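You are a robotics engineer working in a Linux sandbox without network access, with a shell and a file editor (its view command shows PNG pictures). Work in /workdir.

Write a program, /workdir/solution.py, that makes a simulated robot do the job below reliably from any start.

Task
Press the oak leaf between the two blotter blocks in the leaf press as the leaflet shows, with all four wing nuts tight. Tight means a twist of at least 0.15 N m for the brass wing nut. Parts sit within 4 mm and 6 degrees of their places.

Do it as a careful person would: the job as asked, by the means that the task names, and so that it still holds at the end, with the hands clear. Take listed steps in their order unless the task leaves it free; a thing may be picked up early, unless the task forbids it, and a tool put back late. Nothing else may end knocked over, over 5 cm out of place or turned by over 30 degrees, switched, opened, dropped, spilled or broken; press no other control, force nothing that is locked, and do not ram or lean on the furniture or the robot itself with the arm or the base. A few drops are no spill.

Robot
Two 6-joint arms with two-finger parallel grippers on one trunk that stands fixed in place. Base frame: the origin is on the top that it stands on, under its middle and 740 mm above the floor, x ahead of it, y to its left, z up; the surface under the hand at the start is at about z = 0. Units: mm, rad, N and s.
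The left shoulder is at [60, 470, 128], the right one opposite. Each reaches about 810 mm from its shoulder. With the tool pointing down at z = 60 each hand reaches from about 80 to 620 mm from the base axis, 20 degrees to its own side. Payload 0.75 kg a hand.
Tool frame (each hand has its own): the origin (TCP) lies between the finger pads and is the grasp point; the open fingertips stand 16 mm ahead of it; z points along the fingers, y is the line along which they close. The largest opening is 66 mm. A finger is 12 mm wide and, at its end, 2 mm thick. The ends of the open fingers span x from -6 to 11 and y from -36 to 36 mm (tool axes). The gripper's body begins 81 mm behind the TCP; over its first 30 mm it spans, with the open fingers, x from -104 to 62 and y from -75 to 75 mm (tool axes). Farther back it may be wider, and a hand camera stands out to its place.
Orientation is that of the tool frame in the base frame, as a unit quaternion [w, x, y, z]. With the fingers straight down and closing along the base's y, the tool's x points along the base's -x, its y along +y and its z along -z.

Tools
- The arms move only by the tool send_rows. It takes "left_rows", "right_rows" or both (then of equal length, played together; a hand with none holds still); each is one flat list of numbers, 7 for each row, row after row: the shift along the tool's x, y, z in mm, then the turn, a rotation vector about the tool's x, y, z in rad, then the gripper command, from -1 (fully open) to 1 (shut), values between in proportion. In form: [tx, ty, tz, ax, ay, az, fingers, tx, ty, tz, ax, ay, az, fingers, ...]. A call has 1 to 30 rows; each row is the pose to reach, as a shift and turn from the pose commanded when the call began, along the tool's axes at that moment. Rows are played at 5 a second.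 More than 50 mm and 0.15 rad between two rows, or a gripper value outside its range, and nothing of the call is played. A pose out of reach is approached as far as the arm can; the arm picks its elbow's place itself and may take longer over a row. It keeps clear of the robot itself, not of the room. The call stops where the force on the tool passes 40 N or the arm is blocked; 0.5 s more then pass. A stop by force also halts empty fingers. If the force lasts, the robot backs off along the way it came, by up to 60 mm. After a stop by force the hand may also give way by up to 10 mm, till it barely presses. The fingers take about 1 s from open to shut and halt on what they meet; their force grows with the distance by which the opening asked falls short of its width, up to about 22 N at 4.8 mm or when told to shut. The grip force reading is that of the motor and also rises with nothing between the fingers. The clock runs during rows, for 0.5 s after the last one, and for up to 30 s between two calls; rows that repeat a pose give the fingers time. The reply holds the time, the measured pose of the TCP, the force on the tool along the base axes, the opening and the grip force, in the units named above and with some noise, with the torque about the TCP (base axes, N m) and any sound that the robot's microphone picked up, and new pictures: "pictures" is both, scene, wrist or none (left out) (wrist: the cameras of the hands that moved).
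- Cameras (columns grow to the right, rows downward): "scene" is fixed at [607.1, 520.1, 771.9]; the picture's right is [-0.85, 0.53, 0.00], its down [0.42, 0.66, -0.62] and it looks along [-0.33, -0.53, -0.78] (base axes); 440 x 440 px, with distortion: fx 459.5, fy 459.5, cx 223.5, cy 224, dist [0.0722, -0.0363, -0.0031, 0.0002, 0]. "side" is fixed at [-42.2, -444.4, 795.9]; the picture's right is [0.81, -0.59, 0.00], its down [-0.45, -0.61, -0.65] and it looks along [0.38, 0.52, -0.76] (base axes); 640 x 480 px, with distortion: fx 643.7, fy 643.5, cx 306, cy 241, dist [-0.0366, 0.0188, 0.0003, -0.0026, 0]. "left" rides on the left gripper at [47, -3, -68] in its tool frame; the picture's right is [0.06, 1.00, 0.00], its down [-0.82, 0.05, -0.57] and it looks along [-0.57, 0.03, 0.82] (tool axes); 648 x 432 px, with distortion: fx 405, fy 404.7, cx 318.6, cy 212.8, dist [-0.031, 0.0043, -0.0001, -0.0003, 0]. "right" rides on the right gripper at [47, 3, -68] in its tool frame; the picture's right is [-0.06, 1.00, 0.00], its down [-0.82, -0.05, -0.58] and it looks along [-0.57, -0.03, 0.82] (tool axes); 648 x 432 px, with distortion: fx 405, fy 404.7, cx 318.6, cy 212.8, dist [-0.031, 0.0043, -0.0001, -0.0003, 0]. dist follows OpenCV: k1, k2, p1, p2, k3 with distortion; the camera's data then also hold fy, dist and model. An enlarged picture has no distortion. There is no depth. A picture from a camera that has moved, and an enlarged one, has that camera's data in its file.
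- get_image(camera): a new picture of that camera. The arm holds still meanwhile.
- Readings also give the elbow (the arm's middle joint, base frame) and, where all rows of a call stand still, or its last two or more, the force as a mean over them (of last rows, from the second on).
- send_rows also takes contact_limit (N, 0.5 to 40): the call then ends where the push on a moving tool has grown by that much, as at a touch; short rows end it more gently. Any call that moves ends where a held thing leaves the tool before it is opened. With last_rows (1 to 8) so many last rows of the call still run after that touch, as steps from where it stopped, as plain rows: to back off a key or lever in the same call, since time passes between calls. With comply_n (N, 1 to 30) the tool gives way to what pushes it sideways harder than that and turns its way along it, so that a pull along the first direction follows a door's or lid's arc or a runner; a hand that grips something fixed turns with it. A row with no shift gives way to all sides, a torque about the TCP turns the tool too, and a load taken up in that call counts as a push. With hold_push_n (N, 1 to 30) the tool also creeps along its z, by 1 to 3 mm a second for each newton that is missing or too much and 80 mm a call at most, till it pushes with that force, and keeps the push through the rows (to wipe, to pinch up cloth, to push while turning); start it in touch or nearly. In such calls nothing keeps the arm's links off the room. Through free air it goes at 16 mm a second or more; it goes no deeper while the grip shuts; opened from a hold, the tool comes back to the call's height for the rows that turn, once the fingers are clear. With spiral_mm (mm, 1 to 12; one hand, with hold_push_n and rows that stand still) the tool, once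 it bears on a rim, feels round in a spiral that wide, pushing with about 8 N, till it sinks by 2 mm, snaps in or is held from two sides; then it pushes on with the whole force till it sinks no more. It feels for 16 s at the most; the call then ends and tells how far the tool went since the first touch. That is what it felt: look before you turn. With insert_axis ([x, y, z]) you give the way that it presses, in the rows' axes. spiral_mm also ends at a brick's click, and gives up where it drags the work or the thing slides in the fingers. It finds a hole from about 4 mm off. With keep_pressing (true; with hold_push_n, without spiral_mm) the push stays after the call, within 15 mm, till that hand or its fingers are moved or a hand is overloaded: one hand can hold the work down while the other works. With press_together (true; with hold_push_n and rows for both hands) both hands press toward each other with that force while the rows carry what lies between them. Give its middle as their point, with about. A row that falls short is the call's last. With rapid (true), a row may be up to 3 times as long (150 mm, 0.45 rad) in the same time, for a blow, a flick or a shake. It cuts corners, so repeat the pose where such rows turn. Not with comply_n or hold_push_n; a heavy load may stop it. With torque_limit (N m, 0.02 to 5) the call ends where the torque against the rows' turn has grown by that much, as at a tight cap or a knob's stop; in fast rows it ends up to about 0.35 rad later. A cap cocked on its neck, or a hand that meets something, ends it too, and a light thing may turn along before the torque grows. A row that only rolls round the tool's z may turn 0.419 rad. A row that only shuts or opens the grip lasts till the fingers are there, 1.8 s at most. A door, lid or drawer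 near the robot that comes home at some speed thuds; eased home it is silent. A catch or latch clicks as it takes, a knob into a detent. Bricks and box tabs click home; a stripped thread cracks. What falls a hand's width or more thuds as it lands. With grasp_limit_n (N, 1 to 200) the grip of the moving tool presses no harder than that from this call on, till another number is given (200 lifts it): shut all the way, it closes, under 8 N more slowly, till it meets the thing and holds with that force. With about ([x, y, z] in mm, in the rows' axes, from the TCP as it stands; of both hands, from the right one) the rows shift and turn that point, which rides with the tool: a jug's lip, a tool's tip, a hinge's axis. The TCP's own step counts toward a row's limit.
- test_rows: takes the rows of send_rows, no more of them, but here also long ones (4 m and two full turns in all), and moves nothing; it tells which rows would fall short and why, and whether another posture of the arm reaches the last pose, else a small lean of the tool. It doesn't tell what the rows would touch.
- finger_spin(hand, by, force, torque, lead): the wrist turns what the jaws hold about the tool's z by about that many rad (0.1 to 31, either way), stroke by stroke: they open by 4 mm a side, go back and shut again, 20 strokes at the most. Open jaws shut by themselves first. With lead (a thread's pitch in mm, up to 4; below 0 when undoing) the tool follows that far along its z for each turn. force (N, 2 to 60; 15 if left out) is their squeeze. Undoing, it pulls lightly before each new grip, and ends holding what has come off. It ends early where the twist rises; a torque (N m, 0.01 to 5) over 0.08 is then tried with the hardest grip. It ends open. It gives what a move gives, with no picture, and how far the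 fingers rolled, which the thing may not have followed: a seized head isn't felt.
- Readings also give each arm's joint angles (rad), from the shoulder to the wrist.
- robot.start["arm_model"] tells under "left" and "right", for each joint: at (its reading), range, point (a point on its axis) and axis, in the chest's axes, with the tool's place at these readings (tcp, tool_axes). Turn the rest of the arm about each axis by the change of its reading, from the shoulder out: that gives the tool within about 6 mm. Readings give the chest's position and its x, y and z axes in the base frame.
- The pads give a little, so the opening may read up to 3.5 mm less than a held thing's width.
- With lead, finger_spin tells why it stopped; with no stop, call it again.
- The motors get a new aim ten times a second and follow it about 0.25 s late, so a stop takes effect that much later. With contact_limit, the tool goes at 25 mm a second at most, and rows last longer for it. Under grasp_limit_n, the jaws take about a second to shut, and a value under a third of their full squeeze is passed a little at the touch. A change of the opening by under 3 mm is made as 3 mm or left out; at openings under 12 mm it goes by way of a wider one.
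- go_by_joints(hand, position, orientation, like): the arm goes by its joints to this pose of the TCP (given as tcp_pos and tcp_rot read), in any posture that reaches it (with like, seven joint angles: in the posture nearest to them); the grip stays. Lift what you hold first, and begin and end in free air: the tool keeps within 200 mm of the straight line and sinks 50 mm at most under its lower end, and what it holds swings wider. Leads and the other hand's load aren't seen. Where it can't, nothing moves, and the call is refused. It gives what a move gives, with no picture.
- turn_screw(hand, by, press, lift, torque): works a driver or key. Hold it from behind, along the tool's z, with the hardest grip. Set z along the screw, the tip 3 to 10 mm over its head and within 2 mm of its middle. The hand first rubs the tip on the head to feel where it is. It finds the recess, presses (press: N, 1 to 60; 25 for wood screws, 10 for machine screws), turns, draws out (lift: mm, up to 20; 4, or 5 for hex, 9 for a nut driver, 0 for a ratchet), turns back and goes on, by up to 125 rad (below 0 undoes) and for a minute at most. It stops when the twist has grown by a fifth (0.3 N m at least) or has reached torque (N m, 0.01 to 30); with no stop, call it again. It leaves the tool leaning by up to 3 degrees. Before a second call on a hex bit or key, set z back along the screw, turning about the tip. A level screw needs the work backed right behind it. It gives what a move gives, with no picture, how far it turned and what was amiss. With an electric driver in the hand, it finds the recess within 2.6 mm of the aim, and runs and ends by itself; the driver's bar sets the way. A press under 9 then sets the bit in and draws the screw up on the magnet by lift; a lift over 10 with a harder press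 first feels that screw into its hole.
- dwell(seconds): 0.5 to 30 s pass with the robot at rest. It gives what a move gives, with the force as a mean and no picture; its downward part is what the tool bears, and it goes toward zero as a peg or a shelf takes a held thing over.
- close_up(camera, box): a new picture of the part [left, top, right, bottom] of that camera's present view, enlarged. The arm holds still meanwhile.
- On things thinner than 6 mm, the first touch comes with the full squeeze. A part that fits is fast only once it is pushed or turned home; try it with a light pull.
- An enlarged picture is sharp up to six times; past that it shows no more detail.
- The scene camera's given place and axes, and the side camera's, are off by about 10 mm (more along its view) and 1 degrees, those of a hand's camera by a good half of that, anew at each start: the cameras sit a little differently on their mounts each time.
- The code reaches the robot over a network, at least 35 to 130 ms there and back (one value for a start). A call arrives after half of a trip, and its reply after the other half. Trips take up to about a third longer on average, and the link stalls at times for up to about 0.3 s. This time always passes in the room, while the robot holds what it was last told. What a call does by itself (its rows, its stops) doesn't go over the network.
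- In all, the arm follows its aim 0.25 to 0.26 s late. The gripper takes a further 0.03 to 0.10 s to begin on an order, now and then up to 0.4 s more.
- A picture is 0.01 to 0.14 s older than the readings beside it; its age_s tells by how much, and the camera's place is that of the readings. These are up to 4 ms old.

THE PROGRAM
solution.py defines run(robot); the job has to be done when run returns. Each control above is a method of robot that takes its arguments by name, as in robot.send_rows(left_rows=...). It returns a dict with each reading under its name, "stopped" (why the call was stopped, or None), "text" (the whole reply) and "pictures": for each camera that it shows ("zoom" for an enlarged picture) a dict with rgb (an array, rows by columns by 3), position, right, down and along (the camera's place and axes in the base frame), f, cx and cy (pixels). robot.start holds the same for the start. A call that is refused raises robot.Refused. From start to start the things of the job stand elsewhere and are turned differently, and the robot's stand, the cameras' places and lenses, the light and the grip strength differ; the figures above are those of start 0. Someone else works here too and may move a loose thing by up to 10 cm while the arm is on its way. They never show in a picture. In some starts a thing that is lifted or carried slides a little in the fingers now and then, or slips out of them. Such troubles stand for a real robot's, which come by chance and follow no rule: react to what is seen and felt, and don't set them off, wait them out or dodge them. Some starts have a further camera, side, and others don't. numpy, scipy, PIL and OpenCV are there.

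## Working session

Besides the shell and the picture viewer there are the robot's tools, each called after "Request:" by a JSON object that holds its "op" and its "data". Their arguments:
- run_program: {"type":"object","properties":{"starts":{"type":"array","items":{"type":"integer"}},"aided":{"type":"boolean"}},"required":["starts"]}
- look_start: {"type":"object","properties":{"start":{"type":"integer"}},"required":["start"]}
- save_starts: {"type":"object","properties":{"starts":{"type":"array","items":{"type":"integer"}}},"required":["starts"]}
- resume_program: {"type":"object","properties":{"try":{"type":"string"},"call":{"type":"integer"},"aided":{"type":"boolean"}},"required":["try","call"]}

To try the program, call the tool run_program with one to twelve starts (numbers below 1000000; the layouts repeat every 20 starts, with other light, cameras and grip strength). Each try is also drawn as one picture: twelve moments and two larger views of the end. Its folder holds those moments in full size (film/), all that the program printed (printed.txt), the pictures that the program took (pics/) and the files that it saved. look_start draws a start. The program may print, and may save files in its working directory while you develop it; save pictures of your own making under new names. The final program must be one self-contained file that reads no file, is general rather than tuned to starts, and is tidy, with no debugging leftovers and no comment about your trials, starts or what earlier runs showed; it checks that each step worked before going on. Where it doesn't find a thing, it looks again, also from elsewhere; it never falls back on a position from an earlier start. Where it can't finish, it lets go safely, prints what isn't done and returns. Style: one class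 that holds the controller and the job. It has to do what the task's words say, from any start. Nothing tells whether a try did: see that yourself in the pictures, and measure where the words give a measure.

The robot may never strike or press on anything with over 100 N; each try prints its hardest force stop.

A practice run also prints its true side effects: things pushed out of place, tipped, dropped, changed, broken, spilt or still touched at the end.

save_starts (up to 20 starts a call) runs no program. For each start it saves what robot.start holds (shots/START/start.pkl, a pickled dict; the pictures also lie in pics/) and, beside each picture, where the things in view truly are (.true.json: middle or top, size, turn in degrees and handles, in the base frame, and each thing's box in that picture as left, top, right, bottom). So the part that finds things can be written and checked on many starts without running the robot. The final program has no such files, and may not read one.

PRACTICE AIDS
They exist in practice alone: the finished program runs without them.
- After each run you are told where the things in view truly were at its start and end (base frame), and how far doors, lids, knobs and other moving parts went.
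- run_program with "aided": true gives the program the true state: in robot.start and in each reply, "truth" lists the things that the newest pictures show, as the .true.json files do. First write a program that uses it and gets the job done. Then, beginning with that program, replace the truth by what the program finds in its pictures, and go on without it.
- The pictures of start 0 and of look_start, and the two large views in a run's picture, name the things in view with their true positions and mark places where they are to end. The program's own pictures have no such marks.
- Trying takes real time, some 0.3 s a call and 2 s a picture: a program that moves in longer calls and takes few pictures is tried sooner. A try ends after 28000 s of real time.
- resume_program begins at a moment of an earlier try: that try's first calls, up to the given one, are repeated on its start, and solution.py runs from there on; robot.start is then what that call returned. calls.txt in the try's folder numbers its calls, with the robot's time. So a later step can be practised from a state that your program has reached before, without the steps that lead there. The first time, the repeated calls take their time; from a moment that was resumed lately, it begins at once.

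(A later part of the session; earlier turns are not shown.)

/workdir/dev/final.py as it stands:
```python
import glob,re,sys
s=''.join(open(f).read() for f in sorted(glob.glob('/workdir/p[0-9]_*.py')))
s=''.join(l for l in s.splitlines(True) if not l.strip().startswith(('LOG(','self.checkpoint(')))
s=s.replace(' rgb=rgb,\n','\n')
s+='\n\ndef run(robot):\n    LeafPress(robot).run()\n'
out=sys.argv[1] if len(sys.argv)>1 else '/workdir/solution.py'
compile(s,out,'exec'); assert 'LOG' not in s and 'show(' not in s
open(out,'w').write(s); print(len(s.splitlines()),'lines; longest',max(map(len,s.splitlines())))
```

Request:
{"op": "run_program", "data": {"starts": [343,312,315,316,317,318,319,321]}}

```text
start 343: the program ran to its end; ended at 694 s after 400 calls; force stops 0; side effects: none; picture: runs/082_start343/film.png
truly, at the start (base frame, mm): leaf press base middle [298.0, 115.0, 40.0], turned -29.0 degrees; blotter block middle [260.0, 320.0, 26.0], turned -90.0 degrees; blotter block middle [440.0, 320.0, 26.0], turned -90.0 degrees; orange oak leaf middle [350.0, 325.0, 22.0], turned -90.0 degrees; press top plate middle [280.0, -155.0, 43.0], turned -90.0 degrees; brass wing nut middle [385.0, -115.0, 20.0], turned -90.0 degrees; brass wing nut middle [455.0, -115.0, 20.0], turned -90.0 degrees; brass wing nut middle [395.0, -191.0, 16.0], turned -108.0 degrees; brass wing nut middle [455.0, -195.0, 20.0], turned -90.0 degrees; press parts board middle [355.0, 85.0, 11.0], turned -90.0 degrees; leaf press leaflet middle [619.0, 59.0, 133.0], turned -91.0 degrees
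truly, at the end (base frame, mm): leaf press base middle [298.0, 115.0, 40.0], turned -29.0 degrees; blotter block middle [298.0, 116.0, 34.0], turned -29.0 degrees; blotter block middle [440.0, 320.0, 26.0], turned -90.0 degrees; orange oak leaf middle [295.0, 118.0, 39.0], turned -29.0 degrees; press top plate middle [280.0, -155.0, 43.0], turned -90.0 degrees; brass wing nut middle [385.0, -115.0, 20.0], turned -90.0 degrees; brass wing nut middle [455.0, -115.0, 20.0], turned -90.0 degrees; brass wing nut middle [395.0, -191.0, 16.0], turned -108.0 degrees; brass wing nut middle [455.0, -195.0, 20.0], turned -90.0 degrees; striped runner middle [391.0, 580.0, 15.0], its own corners [[391.0, 555.0, 1.0], [244.0, 628.0, 25.0], [261.0, 497.0, 1.0], [548.0, 548.0, 1.0]], 25% lying open; press parts board middle [355.0, 85.0, 11.0], turned -90.0 degrees
Trying again: forced
Trying again: the left arm was stopped: stopped in row 1 (left hand): the held thing left the tool; the commanded pose is now the measured one
Trying again: the left arm was stopped: stopped in row 1 (left hand): the held thing left the tool; the commanded pose is now the measured one
Trying again: the lower blotter does not sit in its place
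Trying again: forced
Not done: the upper blotter is not in the press; the top plate is not in the press; 4 wing nuts are not tight

start 312: the program ran to its end; ended at 721 s after 328 calls; force stops 0; side effects: none; picture: runs/082_start312/film.png
truly, at the start (base frame, mm): leaf press base middle [323.0, -81.0, 40.0], turned 179.0 degrees; blotter block middle [259.0, 176.0, 26.0], turned -90.0 degrees; blotter block middle [439.0, 177.0, 26.0], turned -90.0 degrees; orange oak leaf middle [349.0, 181.0, 22.0], turned -90.0 degrees; press top plate middle [283.0, -299.0, 43.0], turned -90.0 degrees; brass wing nut middle [388.0, -258.0, 20.0], turned -90.0 degrees; brass wing nut middle [458.0, -258.0, 20.0], turned -90.0 degrees; brass wing nut middle [374.0, -317.0, 16.0], turned -37.0 degrees; brass wing nut middle [459.0, -338.0, 20.0], turned -90.0 degrees; press parts board middle [356.0, -59.0, 11.0], turned -90.0 degrees; leaf press leaflet middle [619.0, -39.0, 133.0], turned -92.0 degrees
truly, at the end (base frame, mm): leaf press base middle [323.0, -81.0, 40.0], turned 179.0 degrees; blotter block middle [322.0, -81.0, 34.0], turned 179.0 degrees; blotter block middle [439.0, 177.0, 26.0], turned -90.0 degrees; orange oak leaf middle [318.0, -81.0, 39.0], turned -1.0 degrees; press top plate middle [283.0, -299.0, 43.0], turned -90.0 degrees; brass wing nut middle [388.0, -258.0, 20.0], turned -90.0 degrees; brass wing nut middle [458.0, -258.0, 20.0], turned -90.0 degrees; brass wing nut middle [374.0, -317.0, 16.0], turned -37.0 degrees; brass wing nut middle [459.0, -338.0, 20.0], turned -90.0 degrees; striped runner middle [391.0, 430.0, 15.0], its own corners [[391.0, 405.0, 1.0], [244.0, 478.0, 25.0], [261.0, 347.0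, 1.0], [548.0, 398.0, 1.0]], 25% lying open; press parts board middle [356.0, -59.0, 11.0], turned -90.0 degrees
Trying again: forced
Trying again: forced
Trying again: the left arm was stopped: stopped in row 14 (left hand): the held thing left the tool; the commanded pose is now the measured one
Trying again: the left arm was stopped: stopped in row 3 (left hand): the held thing left the tool; the commanded pose is now the measured one
Trying again: the left arm was stopped: stopped in row 7 (left hand): the held thing left the tool; the commanded pose is now the measured one
Not done: the upper blotter is not in the press; the top plate is not in the press; 4 wing nuts are not tight

start 315: the program ran to its end; ended at 804 s after 433 calls; force stops 0; side effects: none; picture: runs/082_start315/film.png
truly, at the start (base frame, mm): leaf press base middle [347.0, 24.0, 40.0], turned -11.0 degrees; blotter block middle [261.0, 298.0, 26.0], turned -90.0 degrees; blotter block middle [441.0, 297.0, 26.0], turned -90.0 degrees; orange oak leaf middle [351.0, 302.0, 22.0], turned -90.0 degrees; press top plate middle [278.0, -177.0, 43.0], turned -90.0 degrees; brass wing nut middle [366.0, -133.0, 16.0], turned -11.0 degrees; brass wing nut middle [454.0, -138.0, 20.0], turned -90.0 degrees; brass wing nut middle [383.0, -218.0, 20.0], turned -90.0 degrees; brass wing nut middle [453.0, -218.0, 20.0], turned -90.0 degrees; press parts board middle [355.0, 62.0, 11.0], turned -90.0 degrees; leaf press leaflet middle [620.0, 100.0, 133.0], turned -89.0 degrees
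truly, at the end (base frame, mm): leaf press base middle [322.0, 24.0, 40.0], turned -10.0 degrees; blotter block middle [322.0, 24.0, 34.0], turned -10.0 degrees; blotter block middle [441.0, 297.0, 26.0], turned -90.0 degrees; orange oak leaf middle [327.0, 23.0, 39.0], turned 169.0 degrees; press top plate middle [278.0, -177.0, 43.0], turned -90.0 degrees; brass wing nut middle [366.0, -133.0, 16.0], turned -11.0 degrees; brass wing nut middle [454.0, -138.0, 20.0], turned -90.0 degrees; brass wing nut middle [383.0, -218.0, 20.0], turned -90.0 degrees; brass wing nut middle [453.0, -218.0, 20.0], turned -90.0 degrees; striped runner middle [391.0, 530.0, 15.0], its own corners [[391.0, 505.0, 1.0], [244.0, 578.0, 25.0], [261.0, 447.0, 1.0], [548.0, 498.0, 1.0]], 25% lying open; press parts board middle [355.0, 62.0, 11.0], turned -90.0 degrees; leaf press leaflet middle [620.0, 100.0, 133.0], turned -89.0 degrees
Trying again: forced
Trying again: the left arm was stopped: stopped in row 1 (left hand): the held thing left the tool; the commanded pose is now the measured one
Trying again: the left arm was stopped: stopped in row 2 (left hand): the held thing left the tool; the commanded pose is now the measured one
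Trying again: the lower blotter does not sit in its place
Trying again: the left arm was stopped: stopped in row 13 (left hand): the held thing left the tool; the commanded pose is now the measured one
Trying again: forced
Not done: the upper blotter is not in the press; the top plate is not in the press; 4 wing nuts are not tight

start 316: the program ran to its end; ended at 523 s after 281 calls; force stops 0; side effects: none; picture: runs/082_start316/film.png
truly, at the start (base frame, mm): leaf press base middle [335.0, 11.0, 40.0], turned -9.0 degrees; blotter block middle [257.0, 278.0, 26.0], turned -89.0 degrees; blotter block middle [437.0, 280.0, 26.0], turned -89.0 degrees; orange oak leaf middle [347.0, 284.0, 22.0], turned -89.0 degrees; press top plate middle [284.0, -197.0, 43.0], turned -89.0 degrees; brass wing nut middle [388.0, -156.0, 20.0], turned -89.0 degrees; brass wing nut middle [458.0, -155.0, 20.0], turned -89.0 degrees; brass wing nut middle [367.0, -221.0, 16.0], turned 36.0 degrees; brass wing nut middle [459.0, -235.0, 20.0], turned -89.0 degrees; press parts board middle [356.0, 44.0, 11.0], turned -89.0 degrees; leaf press leaflet middle [625.0, 35.0, 133.0], turned -90.0 degrees
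truly, at the end (base frame, mm): leaf press base middle [325.0, 18.0, 40.0], turned -10.0 degrees; blotter block middle [257.0, 278.0, 26.0], turned -89.0 degrees; blotter block middle [325.0, 18.0, 34.0], turned -10.0 degrees; orange oak leaf middle [321.0, 19.0, 39.0], turned -10.0 degrees; press top plate middle [284.0, -197.0, 43.0], turned -89.0 degrees; brass wing nut middle [388.0, -156.0, 20.0], turned -89.0 degrees; brass wing nut middle [458.0, -155.0, 20.0], turned -89.0 degrees; brass wing nut middle [367.0, -221.0, 16.0], turned 36.0 degrees; brass wing nut middle [459.0, -235.0, 20.0], turned -89.0 degrees; striped runner middle [391.0, 530.0, 15.0], its own corners [[391.0, 505.0, 1.0], [244.0, 578.0, 25.0], [261.0, 447.0, 1.0], [548.0, 498.0, 1.0]], 25% lying open; press parts board middle [356.0, 44.0, 11.0], turned -89.0 degrees
Trying again: forced
Trying again: forced
Not done: the upper blotter is not in the press; the top plate is not in the press; 4 wing nuts are not tight

start 317: the program ran to its end; ended at 814 s after 392 calls; force stops 0; side effects: none; picture: runs/082_start317/film.png
truly, at the start (base frame, mm): leaf press base middle [320.0, 14.0, 40.0], turned -176.0 degrees; blotter block middle [257.0, 270.0, 26.0], turned -90.0 degrees; blotter block middle [437.0, 270.0, 26.0], turned -90.0 degrees; orange oak leaf middle [347.0, 275.0, 22.0], turned -90.0 degrees; press top plate middle [279.0, -205.0, 43.0], turned -90.0 degrees; brass wing nut middle [384.0, -165.0, 20.0], turned -90.0 degrees; brass wing nut middle [454.0, -165.0, 20.0], turned -90.0 degrees; brass wing nut middle [385.0, -245.0, 20.0], turned -90.0 degrees; brass wing nut middle [455.0, -245.0, 20.0], turned -90.0 degrees; press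 parts board middle [353.0, 35.0, 11.0], turned -90.0 degrees; leaf press leaflet middle [612.0, 10.0, 133.0], turned -89.0 degrees
truly, at the end (base frame, mm): leaf press base middle [312.0, 1.0, 40.0], turned -172.0 degrees; blotter block middle [312.0, 0.0, 34.0], turned 8.0 degrees; blotter block middle [437.0, 270.0, 26.0], turned -90.0 degrees; orange oak leaf middle [316.0, 1.0, 39.0], turned -173.0 degrees; press top plate middle [279.0, -205.0, 43.0], turned -90.0 degrees; brass wing nut middle [384.0, -165.0, 20.0], turned -90.0 degrees; brass wing nut middle [454.0, -165.0, 20.0], turned -90.0 degrees; brass wing nut middle [385.0, -245.0, 20.0], turned -90.0 degrees; brass wing nut middle [455.0, -245.0, 20.0], turned -90.0 degrees; striped runner middle [391.0, 529.0, 15.0], its own corners [[391.0, 505.0, 1.0], [244.0, 578.0, 25.0], [261.0, 447.0, 1.0], [548.0, 497.0, 1.0]], 25% lying open; press parts board middle [353.0, 35.0, 11.0], turned -90.0 degrees
Trying again: forced
Trying again: the left arm was stopped: stopped in row 4 (left hand): the held thing left the tool; the commanded pose is now the measured one
Trying again: the left arm was stopped: stopped in row 4 (left hand): the held thing left the tool; the commanded pose is now the measured one
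Trying again: the left arm was stopped: stopped in row 3 (left hand): the held thing left the tool; the commanded pose is now the measured one
Trying again: forced
Not done: the upper blotter is not in the press; the top plate is not in the press; 4 wing nuts are not tight

start 318: the program ran to its end; ended at 525 s after 277 calls; force stops 0; side effects: none; picture: runs/082_start318/film.png
truly, at the start (base frame, mm): leaf press base middle [251.0, 48.0, 40.0], turned 66.0 degrees; blotter block middle [210.0, 254.0, 26.0], turned -89.0 degrees; blotter block middle [390.0, 258.0, 26.0], turned -89.0 degrees; orange oak leaf middle [300.0, 261.0, 22.0], turned -89.0 degrees; press top plate middle [239.0, -220.0, 43.0], turned -89.0 degrees; brass wing nut middle [343.0, -178.0, 20.0], turned -89.0 degrees; brass wing nut middle [413.0, -177.0, 20.0], turned -89.0 degrees; brass wing nut middle [345.0, -258.0, 20.0], turned -89.0 degrees; brass wing nut middle [415.0, -257.0, 20.0], turned -89.0 degrees; press parts board middle [310.0, 21.0, 11.0], turned -89.0 degrees; leaf press leaflet middle [575.0, -15.0, 133.0], turned -90.0 degrees
truly, at the end (base frame, mm): leaf press base middle [251.0, 48.0, 40.0], turned 66.0 degrees; blotter block middle [251.0, 48.0, 34.0], turned -114.0 degrees; blotter block middle [390.0, 258.0, 26.0], turned -89.0 degrees; orange oak leaf middle [253.0, 53.0, 39.0], turned -114.0 degrees; press top plate middle [239.0, -220.0, 43.0], turned -89.0 degrees; brass wing nut middle [343.0, -178.0, 20.0], turned -89.0 degrees; brass wing nut middle [413.0, -177.0, 20.0], turned -89.0 degrees; brass wing nut middle [345.0, -258.0, 20.0], turned -89.0 degrees; brass wing nut middle [415.0, -257.0, 20.0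], turned -89.0 degrees; striped runner middle [341.0, 479.0, 15.0], its own corners [[341.0, 455.0, 1.0], [194.0, 528.0, 25.0], [211.0, 397.0, 1.0], [498.0, 447.0, 1.0]], 25% lying open; press parts board middle [310.0, 21.0, 11.0], turned -89.0 degrees
Trying again: forced
Trying again: the left arm was stopped: stopped in row 1 (left hand): the held thing left the tool; the commanded pose is now the measured one
Trying again: forced
Not done: the upper blotter is not in the press; the top plate is not in the press; 4 wing nuts are not tight

start 319: the program ran to its end; ended at 518 s after 272 calls; force stops 0; side effects: none; picture: runs/082_start319/film.png
truly, at the start (base frame, mm): leaf press base middle [251.0, 67.0, 40.0], turned 104.0 degrees; blotter block middle [212.0, 284.0, 26.0], turned -91.0 degrees; blotter block middle [392.0, 280.0, 26.0], turned -91.0 degrees; orange oak leaf middle [302.0, 287.0, 22.0], turned -91.0 degrees; press top plate middle [221.0, -191.0, 43.0], turned -91.0 degrees; brass wing nut middle [327.0, -154.0, 20.0], turned -91.0 degrees; brass wing nut middle [397.0, -155.0, 20.0], turned -91.0 degrees; brass wing nut middle [312.0, -249.0, 16.0], turned -128.0 degrees; brass wing nut middle [392.0, -263.0, 16.0], turned -113.0 degrees; press parts board middle [302.0, 47.0, 11.0], turned -91.0 degrees; leaf press leaflet middle [575.0, 35.0, 133.0], turned -90.0 degrees
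truly, at the end (base frame, mm): leaf press base middle [251.0, 67.0, 40.0], turned 104.0 degrees; blotter block middle [250.0, 67.0, 34.0], turned -76.0 degrees; blotter block middle [392.0, 280.0, 26.0], turned -91.0 degrees; orange oak leaf middle [250.0, 71.0, 39.0], turned -76.0 degrees; press top plate middle [221.0, -191.0, 43.0], turned -91.0 degrees; brass wing nut middle [327.0, -154.0, 20.0], turned -91.0 degrees; brass wing nut middle [397.0, -155.0, 20.0], turned -91.0 degrees; brass wing nut middle [312.0, -249.0, 16.0], turned -128.0 degrees; brass wing nut middle [392.0, -263.0, 16.0], turned -113.0 degrees; striped runner middle [341.0, 530.0, 15.0], its own corners [[341.0, 505.0, 1.0], [194.0, 578.0, 25.0], [211.0, 447.0, 1.0], [498.0, 498.0, 1.0]], 25% lying open; press parts board middle [302.0, 47.0, 11.0], turned -91.0 degrees; leaf press leaflet middle [575.0, 35.0, 133.0], turned -90.0 degrees
Trying again: forced
Trying again: forced
Not done: the upper blotter is not in the press; the top plate is not in the press; 4 wing nuts are not tight

start 321: the program ran to its end; ended at 480 s after 255 calls; force stops 0; side effects: none; picture: runs/082_start321/film.png
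truly, at the start (base frame, mm): leaf press base middle [247.0, 94.0, 40.0], turned -55.0 degrees; blotter block middle [217.0, 313.0, 26.0], turned -91.0 degrees; blotter block middle [397.0, 311.0, 26.0], turned -91.0 degrees; orange oak leaf middle [307.0, 317.0, 22.0], turned -91.0 degrees; press top plate middle [230.0, -162.0, 43.0], turned -91.0 degrees; brass wing nut middle [336.0, -124.0, 20.0], turned -91.0 degrees; brass wing nut middle [406.0, -125.0, 20.0], turned -91.0 degrees; brass wing nut middle [334.0, -204.0, 20.0], turned -91.0 degrees; brass wing nut middle [404.0, -205.0, 20.0], turned -91.0 degrees; press parts board middle [308.0, 77.0, 11.0], turned -91.0 degrees; leaf press leaflet middle [575.0, 35.0, 133.0], turned -90.0 degrees
truly, at the end (base frame, mm): leaf press base middle [247.0, 94.0, 40.0], turned -55.0 degrees; blotter block middle [217.0, 313.0, 26.0], turned -91.0 degrees; blotter block middle [246.0, 94.0, 34.0], turned -55.0 degrees; orange oak leaf middle [245.0, 98.0, 39.0], turned -56.0 degrees; press top plate middle [230.0, -162.0, 43.0], turned -91.0 degrees; brass wing nut middle [336.0, -124.0, 20.0], turned -91.0 degrees; brass wing nut middle [406.0, -125.0, 20.0], turned -91.0 degrees; brass wing nut middle [334.0, -204.0, 20.0], turned -91.0 degrees; brass wing nut middle [404.0, -205.0, 20.0], turned -91.0 degrees; striped runner middle [341.0, 530.0, 15.0], its own corners [[341.0, 505.0, 1.0], [194.0, 578.0, 25.0], [211.0, 447.0, 1.0], [498.0, 498.0, 1.0]], 25% lying open; press parts board middle [308.0, 77.0, 11.0], turned -91.0 degrees; leaf press leaflet middle [575.0, 35.0, 133.0], turned -90.0 degrees
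Trying again: forced
Trying again: forced
Not done: the upper blotter is not in the press; the top plate is not in the press; 4 wing nuts are not tight
```

```bash
cd /workdir && for s in 343 312 315 316 317 318 319 321; do echo "-- $s"; awk '/forced/{p=1} p' runs/082_start$s/log.txt | grep -E "^(==|leaf|Trying| sunk| gap| held leaf|lower)" | sed -e 's/the left arm was stopped: //' -e 's/(left hand).*//' | cut -c1-64 | awk '/^==/{printf "\n"; next} {printf "%s | ", $0}' | sed -e 's/  */ /g' | grep -v "^$" | cut -c1-230; done
```

```text
-- 343
Trying again: forced | 
leaf [303.98 113.37 39.8 -29.75 0. ] | sunk [-0.75 -0.24 -1.95 0.02 -0.22 0.2 ] | Trying again: stopped in row 1 | 
leaf [350.43 95. 39.96 -20.72 0. ] | sunk [-2.1 -1.44 -2.04 0.69 -0.75 -0.21] | Trying again: stopped in row 1 | 
leaf [384.76 74.23 35.96 -36.56 17.09] | gap 47.2 47 | held leaf 0.74 [ 0.16 -0.14 -0.07 -0.15 0.21 0.66] 47.2 | 
leaf [357.05 318.13 22.77 -90.4 0. ] | Trying again: the lower blotter does not sit in its place | 
lower blotter [304.24 111.15 38.61 150.54 0. ] | gap 55.4 56 | 
lower blotter [266.8 318.8 28.08 89.78 5.97] | 
lower blotter [266.45 318.74 30.67 89.68 0. ] | gap 55.4 56 | 
leaf [357.23 318.13 21.82 -90.42 0. ] | gap 51.5 52 | held leaf 0.67 [-0.37 0.8 0.71 0.04 0.3 0.45] 51.5 | held leaf 0.68 [-0.04 -0.27 0.42 0.58 1.03 0.28] 51.5 | Trying again: forced | 
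leaf [305.41 113.17 40.18 -29.47 0. ] | sunk [-1.68 -0.87 -1.57 -0.04 0.02 -0.03] | gap 44.1 43 | held leaf 0.75 [ 0.42 -2.72 0.58 0.05 -0.02 1.22] 44.1 | 
leaf [356.35 316.98 23.08 -90.26 0. ] | 
leaf [356.77 317.19 21.89 -90.29 0. ] | gap 51.5 52 | held leaf 0.71 [ 0.02 -0.03 0.66 -0.21 -0.02 -0.09] 51.5 | held leaf 0.7 [ 0. -0.32 0.53 0.87 1.34 0.41] 51.5 | 
-- 312
Trying again: forced | 
leaf [318.48 -77.71 41.98 179.04 0. ] | sunk [ 1.73 1.29 -1.82 -0.36 0.2 0.2 ] | gap 40.9 43 | held leaf 0.83 [-0.24 0.89 0.61 0.07 -0.91 -0.57] 40.9 | 
leaf [343.44 177.03 24.09 -88.96 0. ] | 
leaf [343.56 177.44 22.99 -88.98 0. ] | gap 51.1 52 | held leaf 0.66 [-0.34 0.21 0.12 -0.46 -0.59 0.24] 51.1 | held leaf 0.7 [-0.06 -0.04 -0. 0.49 -0.4 0.06] 51.1 | Trying again: forced | 
leaf [318.58 -77.55 41.73 179.22 0. ] | sunk [ 1.4 1.46 -1.88 -0.43 0.09 0.28] | gap 41.5 43 | Trying again: stopped in row 14 | 
leaf [ 270.68 42.53 12.35 -101.08 0. ] | sunk [-1.15 1.19 -2.35 -0.13 -0.35 0.16] | gap 43.1 43 | Trying again: stopped in row 3 | 
leaf [ 273.32 40.32 12.47 -101.06 0. ] | sunk [-1.19 0.22 -2.37 0.11 -0.18 0.08] | gap 51.5 52 | Trying again: stopped in row 7 | 
leaf [ 329.3 138.68 22.88 -114.69 11.46] | 
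leaf [ 329.4 138.73 23.35 -114.71 11.39] | gap 51.5 52 | held leaf 0.71 [-0.36 0.25 -0.15 -1.42 -0.82 -0.32] 51.5 | held leaf 0.77 [ 0.19 -0.05 -0.08 0.53 0.69 0.07] 51.5 | 
-- 315
Trying again: forced | 
leaf [321.64 25.34 40.52 -10.71 0. ] | sunk [-0.71 -1.13 -1.51 0.24 -0.4 -0.05] | Trying again: stopped in row 1 | 
leaf [366.98 16.81 41.18 -10.05 0. ] | sunk [ 0.23 -0.3 -2.15 0.15 -0.06 0.16] | Trying again: stopped in row 2 | 
leaf [429.68 6.98 31.5 -3.54 17.18] | gap 46.8 47 | held leaf 0.7 [-0.97 0.72 -0.14 -0.77 -0.22 0.39] 46.8 | 
leaf [348.82 300.63 22.01 89.77 0. ] | Trying again: the lower blotter does not sit in its place | 
lower blotter [320.95 23.23 38.15 169.25 3.63] | gap 55.4 56 | Trying again: stopped in row 13 | 
lower blotter [294.52 156.68 27.26 130.36 21.29] | 
lower blotter [294.61 154.11 15.95 130.59 0. ] | gap 53.0 56 | 
lower blotter [260.25 302.01 29.45 89.75 0. ] | 
lower blotter [260.04 301.55 29.36 89.77 0. ] | gap 55.4 56 | 
leaf [348.44 300.88 20.5 89.75 0. ] | gap 51.4 52 | held leaf 0.77 [-0.46 -0.47 -0.07 -0.32 -0.28 -0.9 ] 51.4 | held leaf 0.81 [ 0.02 0.1 0.05 -0.17 -0.12 0.09] 51.4 | Trying again: forced | 
leaf [321.18 25.52 40.33 169.67 0. ] | sunk [ 0.03 -0.32 -0.44 -0.02 -0.09 -0. ] | gap 43.7 43 | held leaf 0.81 [ 0.82 2.21 -0.43 -0.91 5.98 -0.35] 43.7 | 
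leaf [349.15 299.2 20.89 89.76 0. ] | 
leaf [349.07 299.12 21.48 89.75 0. ] | gap 51.4 52 | held leaf 0.76 [-0.62 0.2 0.46 -0.16 -0.16 0.21] 51.4 | held leaf 0.78 [-0.06 0.04 -0.07 -0.06 -0.04 0.03] 51.4 | 
-- 316
Trying again: forced | 
leaf [320.94 17.75 40.88 -9.27 0. ] | sunk [-0.64 0.78 -1. -0.17 0.18 0.44] | gap 43.5 43 | held leaf 0.8 [ 0.12 0.4 0.55 0.88 0.66 -0.23] 43.5 | 
leaf [338.79 277.92 25.47 -88.51 0. ] | 
leaf [338.58 277.88 25.4 -88.49 0. ] | gap 51.3 52 | held leaf 0.64 [-0.58 -0.14 0.29 0.59 0.43 -0.13] 51.3 | held leaf 0.76 [ 0.03 -0.19 0.69 -0.08 1.29 0.28] 51.3 | Trying again: forced | 
leaf [321.03 18.23 40.73 -9.32 0. ] | sunk [-1.87 -1.42 -1.36 0.2 -0.32 0.01] | gap 44.4 43 | held leaf 0.77 [0.47 0.2 0.55 0.54 0.65 0.06] 44.1 | 
leaf [337.81 278.37 25.86 -88.88 0. ] | 
leaf [337.67 278.64 25.41 -88.78 0. ] | gap 51.3 52 | held leaf 0.59 [-0.72 -0.2 0.73 1.21 1.45 0.4 ] 51.3 | held leaf 0.7 [ 0.06 0.17 0.04 -0.16 0.4 -0.25] 51.3 | 
-- 317
Trying again: forced | 
leaf [303.8 1.77 41.15 6.99 0. ] | sunk [-0.66 -0.89 -2.18 0.2 -0.05 0.14] | gap 43.9 43 | Trying again: stopped in row 4 | 
leaf [353.36 8.63 41.16 34.03 0. ] | sunk [-1.04 1.12 -1.91 -0.4 0.11 0.04] | gap 43.2 43 | Trying again: stopped in row 4 | 
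leaf [396.12 24.66 35.24 14.01 16.41] | sunk [-1.84 0.33 1.75 0.69 1.71 0.82] | gap 43.7 43 | Trying again: stopped in row 3 | 
leaf [408.37 28.15 32.51 21.46 19.13] | gap 47.4 47 | held leaf 0.73 [-0.57 -0.83 3.52 0. 0.24 0.03] 47.4 | 
leaf [341.79 270.48 20.79 89.91 0. ] | 
leaf [342.17 270.84 20.64 89.91 0. ] | gap 51.3 52 | held leaf 0.69 [-1.5 -0.54 -0.22 -0.29 0.29 -0.65] 51.3 | held leaf 0.73 [-0.05 -0.03 -0.13 0.17 -0.03 -0.01] 51.3 | Trying again: forced | 
leaf [ 304.88 2.33 41.04 -173.01 0. ] | sunk [-0.1 -1.45 -2.06 0.45 -0.18 -0.31] | gap 43.7 43 | held leaf 0.84 [ 0.16 0.93 0.81 0.19 -0.6 -0.11] 43.7 | 
leaf [341.55 270.55 20.1 89.62 0. ] | 
leaf [341.89 270.76 20.53 89.58 0. ] | gap 51.3 52 | held leaf 0.68 [-1.04 0.54 -0.42 -0.6 0.25 0.28] 51.3 | held leaf 0.77 [-0.04 -0.06 -0.01 0.6 -0.09 0. ] 51.3 | 
-- 318
Trying again: forced | 
leaf [ 258.01 48.08 40.44 -114.4 0. ] | sunk [-0.27 1.3 -1.96 -0.16 -0.42 0.04] | Trying again: stopped in row 1 | 
leaf [ 236.92 7.34 40.99 -118.23 0. ] | sunk [-2.4 1.99 -2.51 -0.33 -0.29 0.03] | gap 44.3 43 | held leaf 0.78 [ 1.58 0.97 1.18 0.27 0.59 -4.22] 44.3 | 
leaf [305.35 255.25 23.73 -88.69 0. ] | 
leaf [305.3 255.52 23.29 -88.81 0. ] | gap 51.3 52 | held leaf 0.8 [ 0.15 -0.39 -0.48 0.2 0.08 -0.03] 51.3 | held leaf 0.76 [ 0.12 0.01 -0.01 -0.14 0.42 0.06] 51.3 | Trying again: forced | 
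leaf [ 257.56 48.08 40.7 -114.25 0. ] | sunk [-0.37 0.73 -1.86 -0.24 -0.07 -0.1 ] | gap 43.9 43 | held leaf 0.79 [-0.4 0.53 0.96 -0.02 0.54 0.21] 43.9 | 
leaf [306.15 255.49 24.42 -88.55 0. ] | 
leaf [306.42 255.52 22.6 -88.64 0. ] | gap 51.3 52 | held leaf 0.85 [ 0.33 -0.18 -0.45 0.11 -0.05 -0.29] 51.3 | held leaf 0.77 [0.06 0.01 0.07 0.09 0.45 0.02] 51.3 | 
-- 319
Trying again: forced | 
leaf [250.75 67.86 39.6 -75.46 0. ] | sunk [-1.02 -0.03 -1.01 0.1 0.09 -0.05] | gap 43.9 43 | held leaf 0.84 [ 0.02 1.96 -0.36 0.08 5.85 -0.79] 43.9 | 
leaf [299.33 283.78 23.08 -90.5 0. ] | 
leaf [299.71 283.73 22.17 -90.57 0. ] | gap 51.3 52 | held leaf 0.73 [-0.53 0.12 0.54 0.25 0.7 -0.1 ] 51.3 | held leaf 0.76 [-0. -0.04 0.21 0.01 0.36 0.08] 51.3 | Trying again: forced | 
leaf [250.58 68.14 39.36 -75.66 0. ] | sunk [-2.05 0.36 -1.07 -0.18 -0.27 0.03] | gap 44.3 43 | held leaf 0.82 [ 0.16 0.2 0.15 -0.1 -0.08 -0.16] 44.3 | 
leaf [298.96 283.87 22.97 -90.55 0. ] | 
leaf [299.13 283.8 22.49 -90.61 0. ] | gap 51.3 52 | held leaf 0.74 [-0.04 0.3 0.52 0.26 0.79 -0.11] 51.3 | held leaf 0.66 [ 0.45 0. -0.43 -0.01 0.05 -0.06] 51.3 | 
-- 321
Trying again: forced | 
leaf [254.35 93.64 39.34 -55.45 0. ] | sunk [-1.84 -0.18 -1.48 0.2 -0.33 0.11] | gap 40.9 43 | held leaf 0.76 [9.24 3.11 0.56 0.7 0.29 0.04] 40.9 | 
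leaf [309.66 311.04 24.83 -90.44 0. ] | 
leaf [309.71 311.08 25.13 -90.43 0. ] | gap 51.2 52 | held leaf 0.65 [-0.78 -0.62 1.28 0.8 1.88 0.38] 51.2 | held leaf 0.63 [ 0.19 0.25 -0.17 -0.13 0.06 -0.38] 51.2 | Trying again: forced | 
leaf [253.23 93.17 40.45 -54.97 0. ] | sunk [-0.88 0.33 -0.91 -0.16 -0.24 -0.18] | gap 43.7 43 | held leaf 0.7 [ 0.85 2.96 0.39 0.57 0.49 -0.89] 43.7 | 
leaf [309.57 311.1 26.08 -90.78 0. ] | 
leaf [309.55 311.2 24.69 -90.83 0. ] | gap 51.2 52 | held leaf 0.65 [-0.47 0.13 0.37 -0. 0.27 0.17] 51.2 | held leaf 0.65 [-0.07 -0.15 0.18 0.76 0.68 0.18] 51.2 | 
```

```bash
cd /workdir && python3 dev/final.py && python3 dev/lint.py solution.py; wc -l solution.py; mkdir -p bak/083 && cp p*.py solution.py bak/083/ && grep -n "LOG\|checkpoint\|open(\|truth" solution.py | head
```

```text
1815 lines; longest 110
unused in leaf_model {'eye'}
unused def __init__
no doc: ['pose', 'shift', 'turn', 'untwist', 'level', 'yaw_of', 'tilt_of', 'levelled', 'wrap', 'apply', 'forward', 'project', 'sample', 'visible', 'rectangle', 'circle', 'best', 'stud_edges', 'base_model', 'blotter_model', 'leaf_model', 'plate_model', 'knob_edges', 'nut_solids', 'nut_model', 'box_points', 'make_blotter', 'make_leaf', 'make_plate', 'make_nut', 'run', 'flatten', '__init__', 'read', 'lift', 'set_gap', 'closed', 'tip', 'cross', 'park', 'base_candidates', 'over_press', 'nearest', 'farthest', 'misses', 'miss', 'cost', 'residuals', 'height']
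1815 solution.py
```

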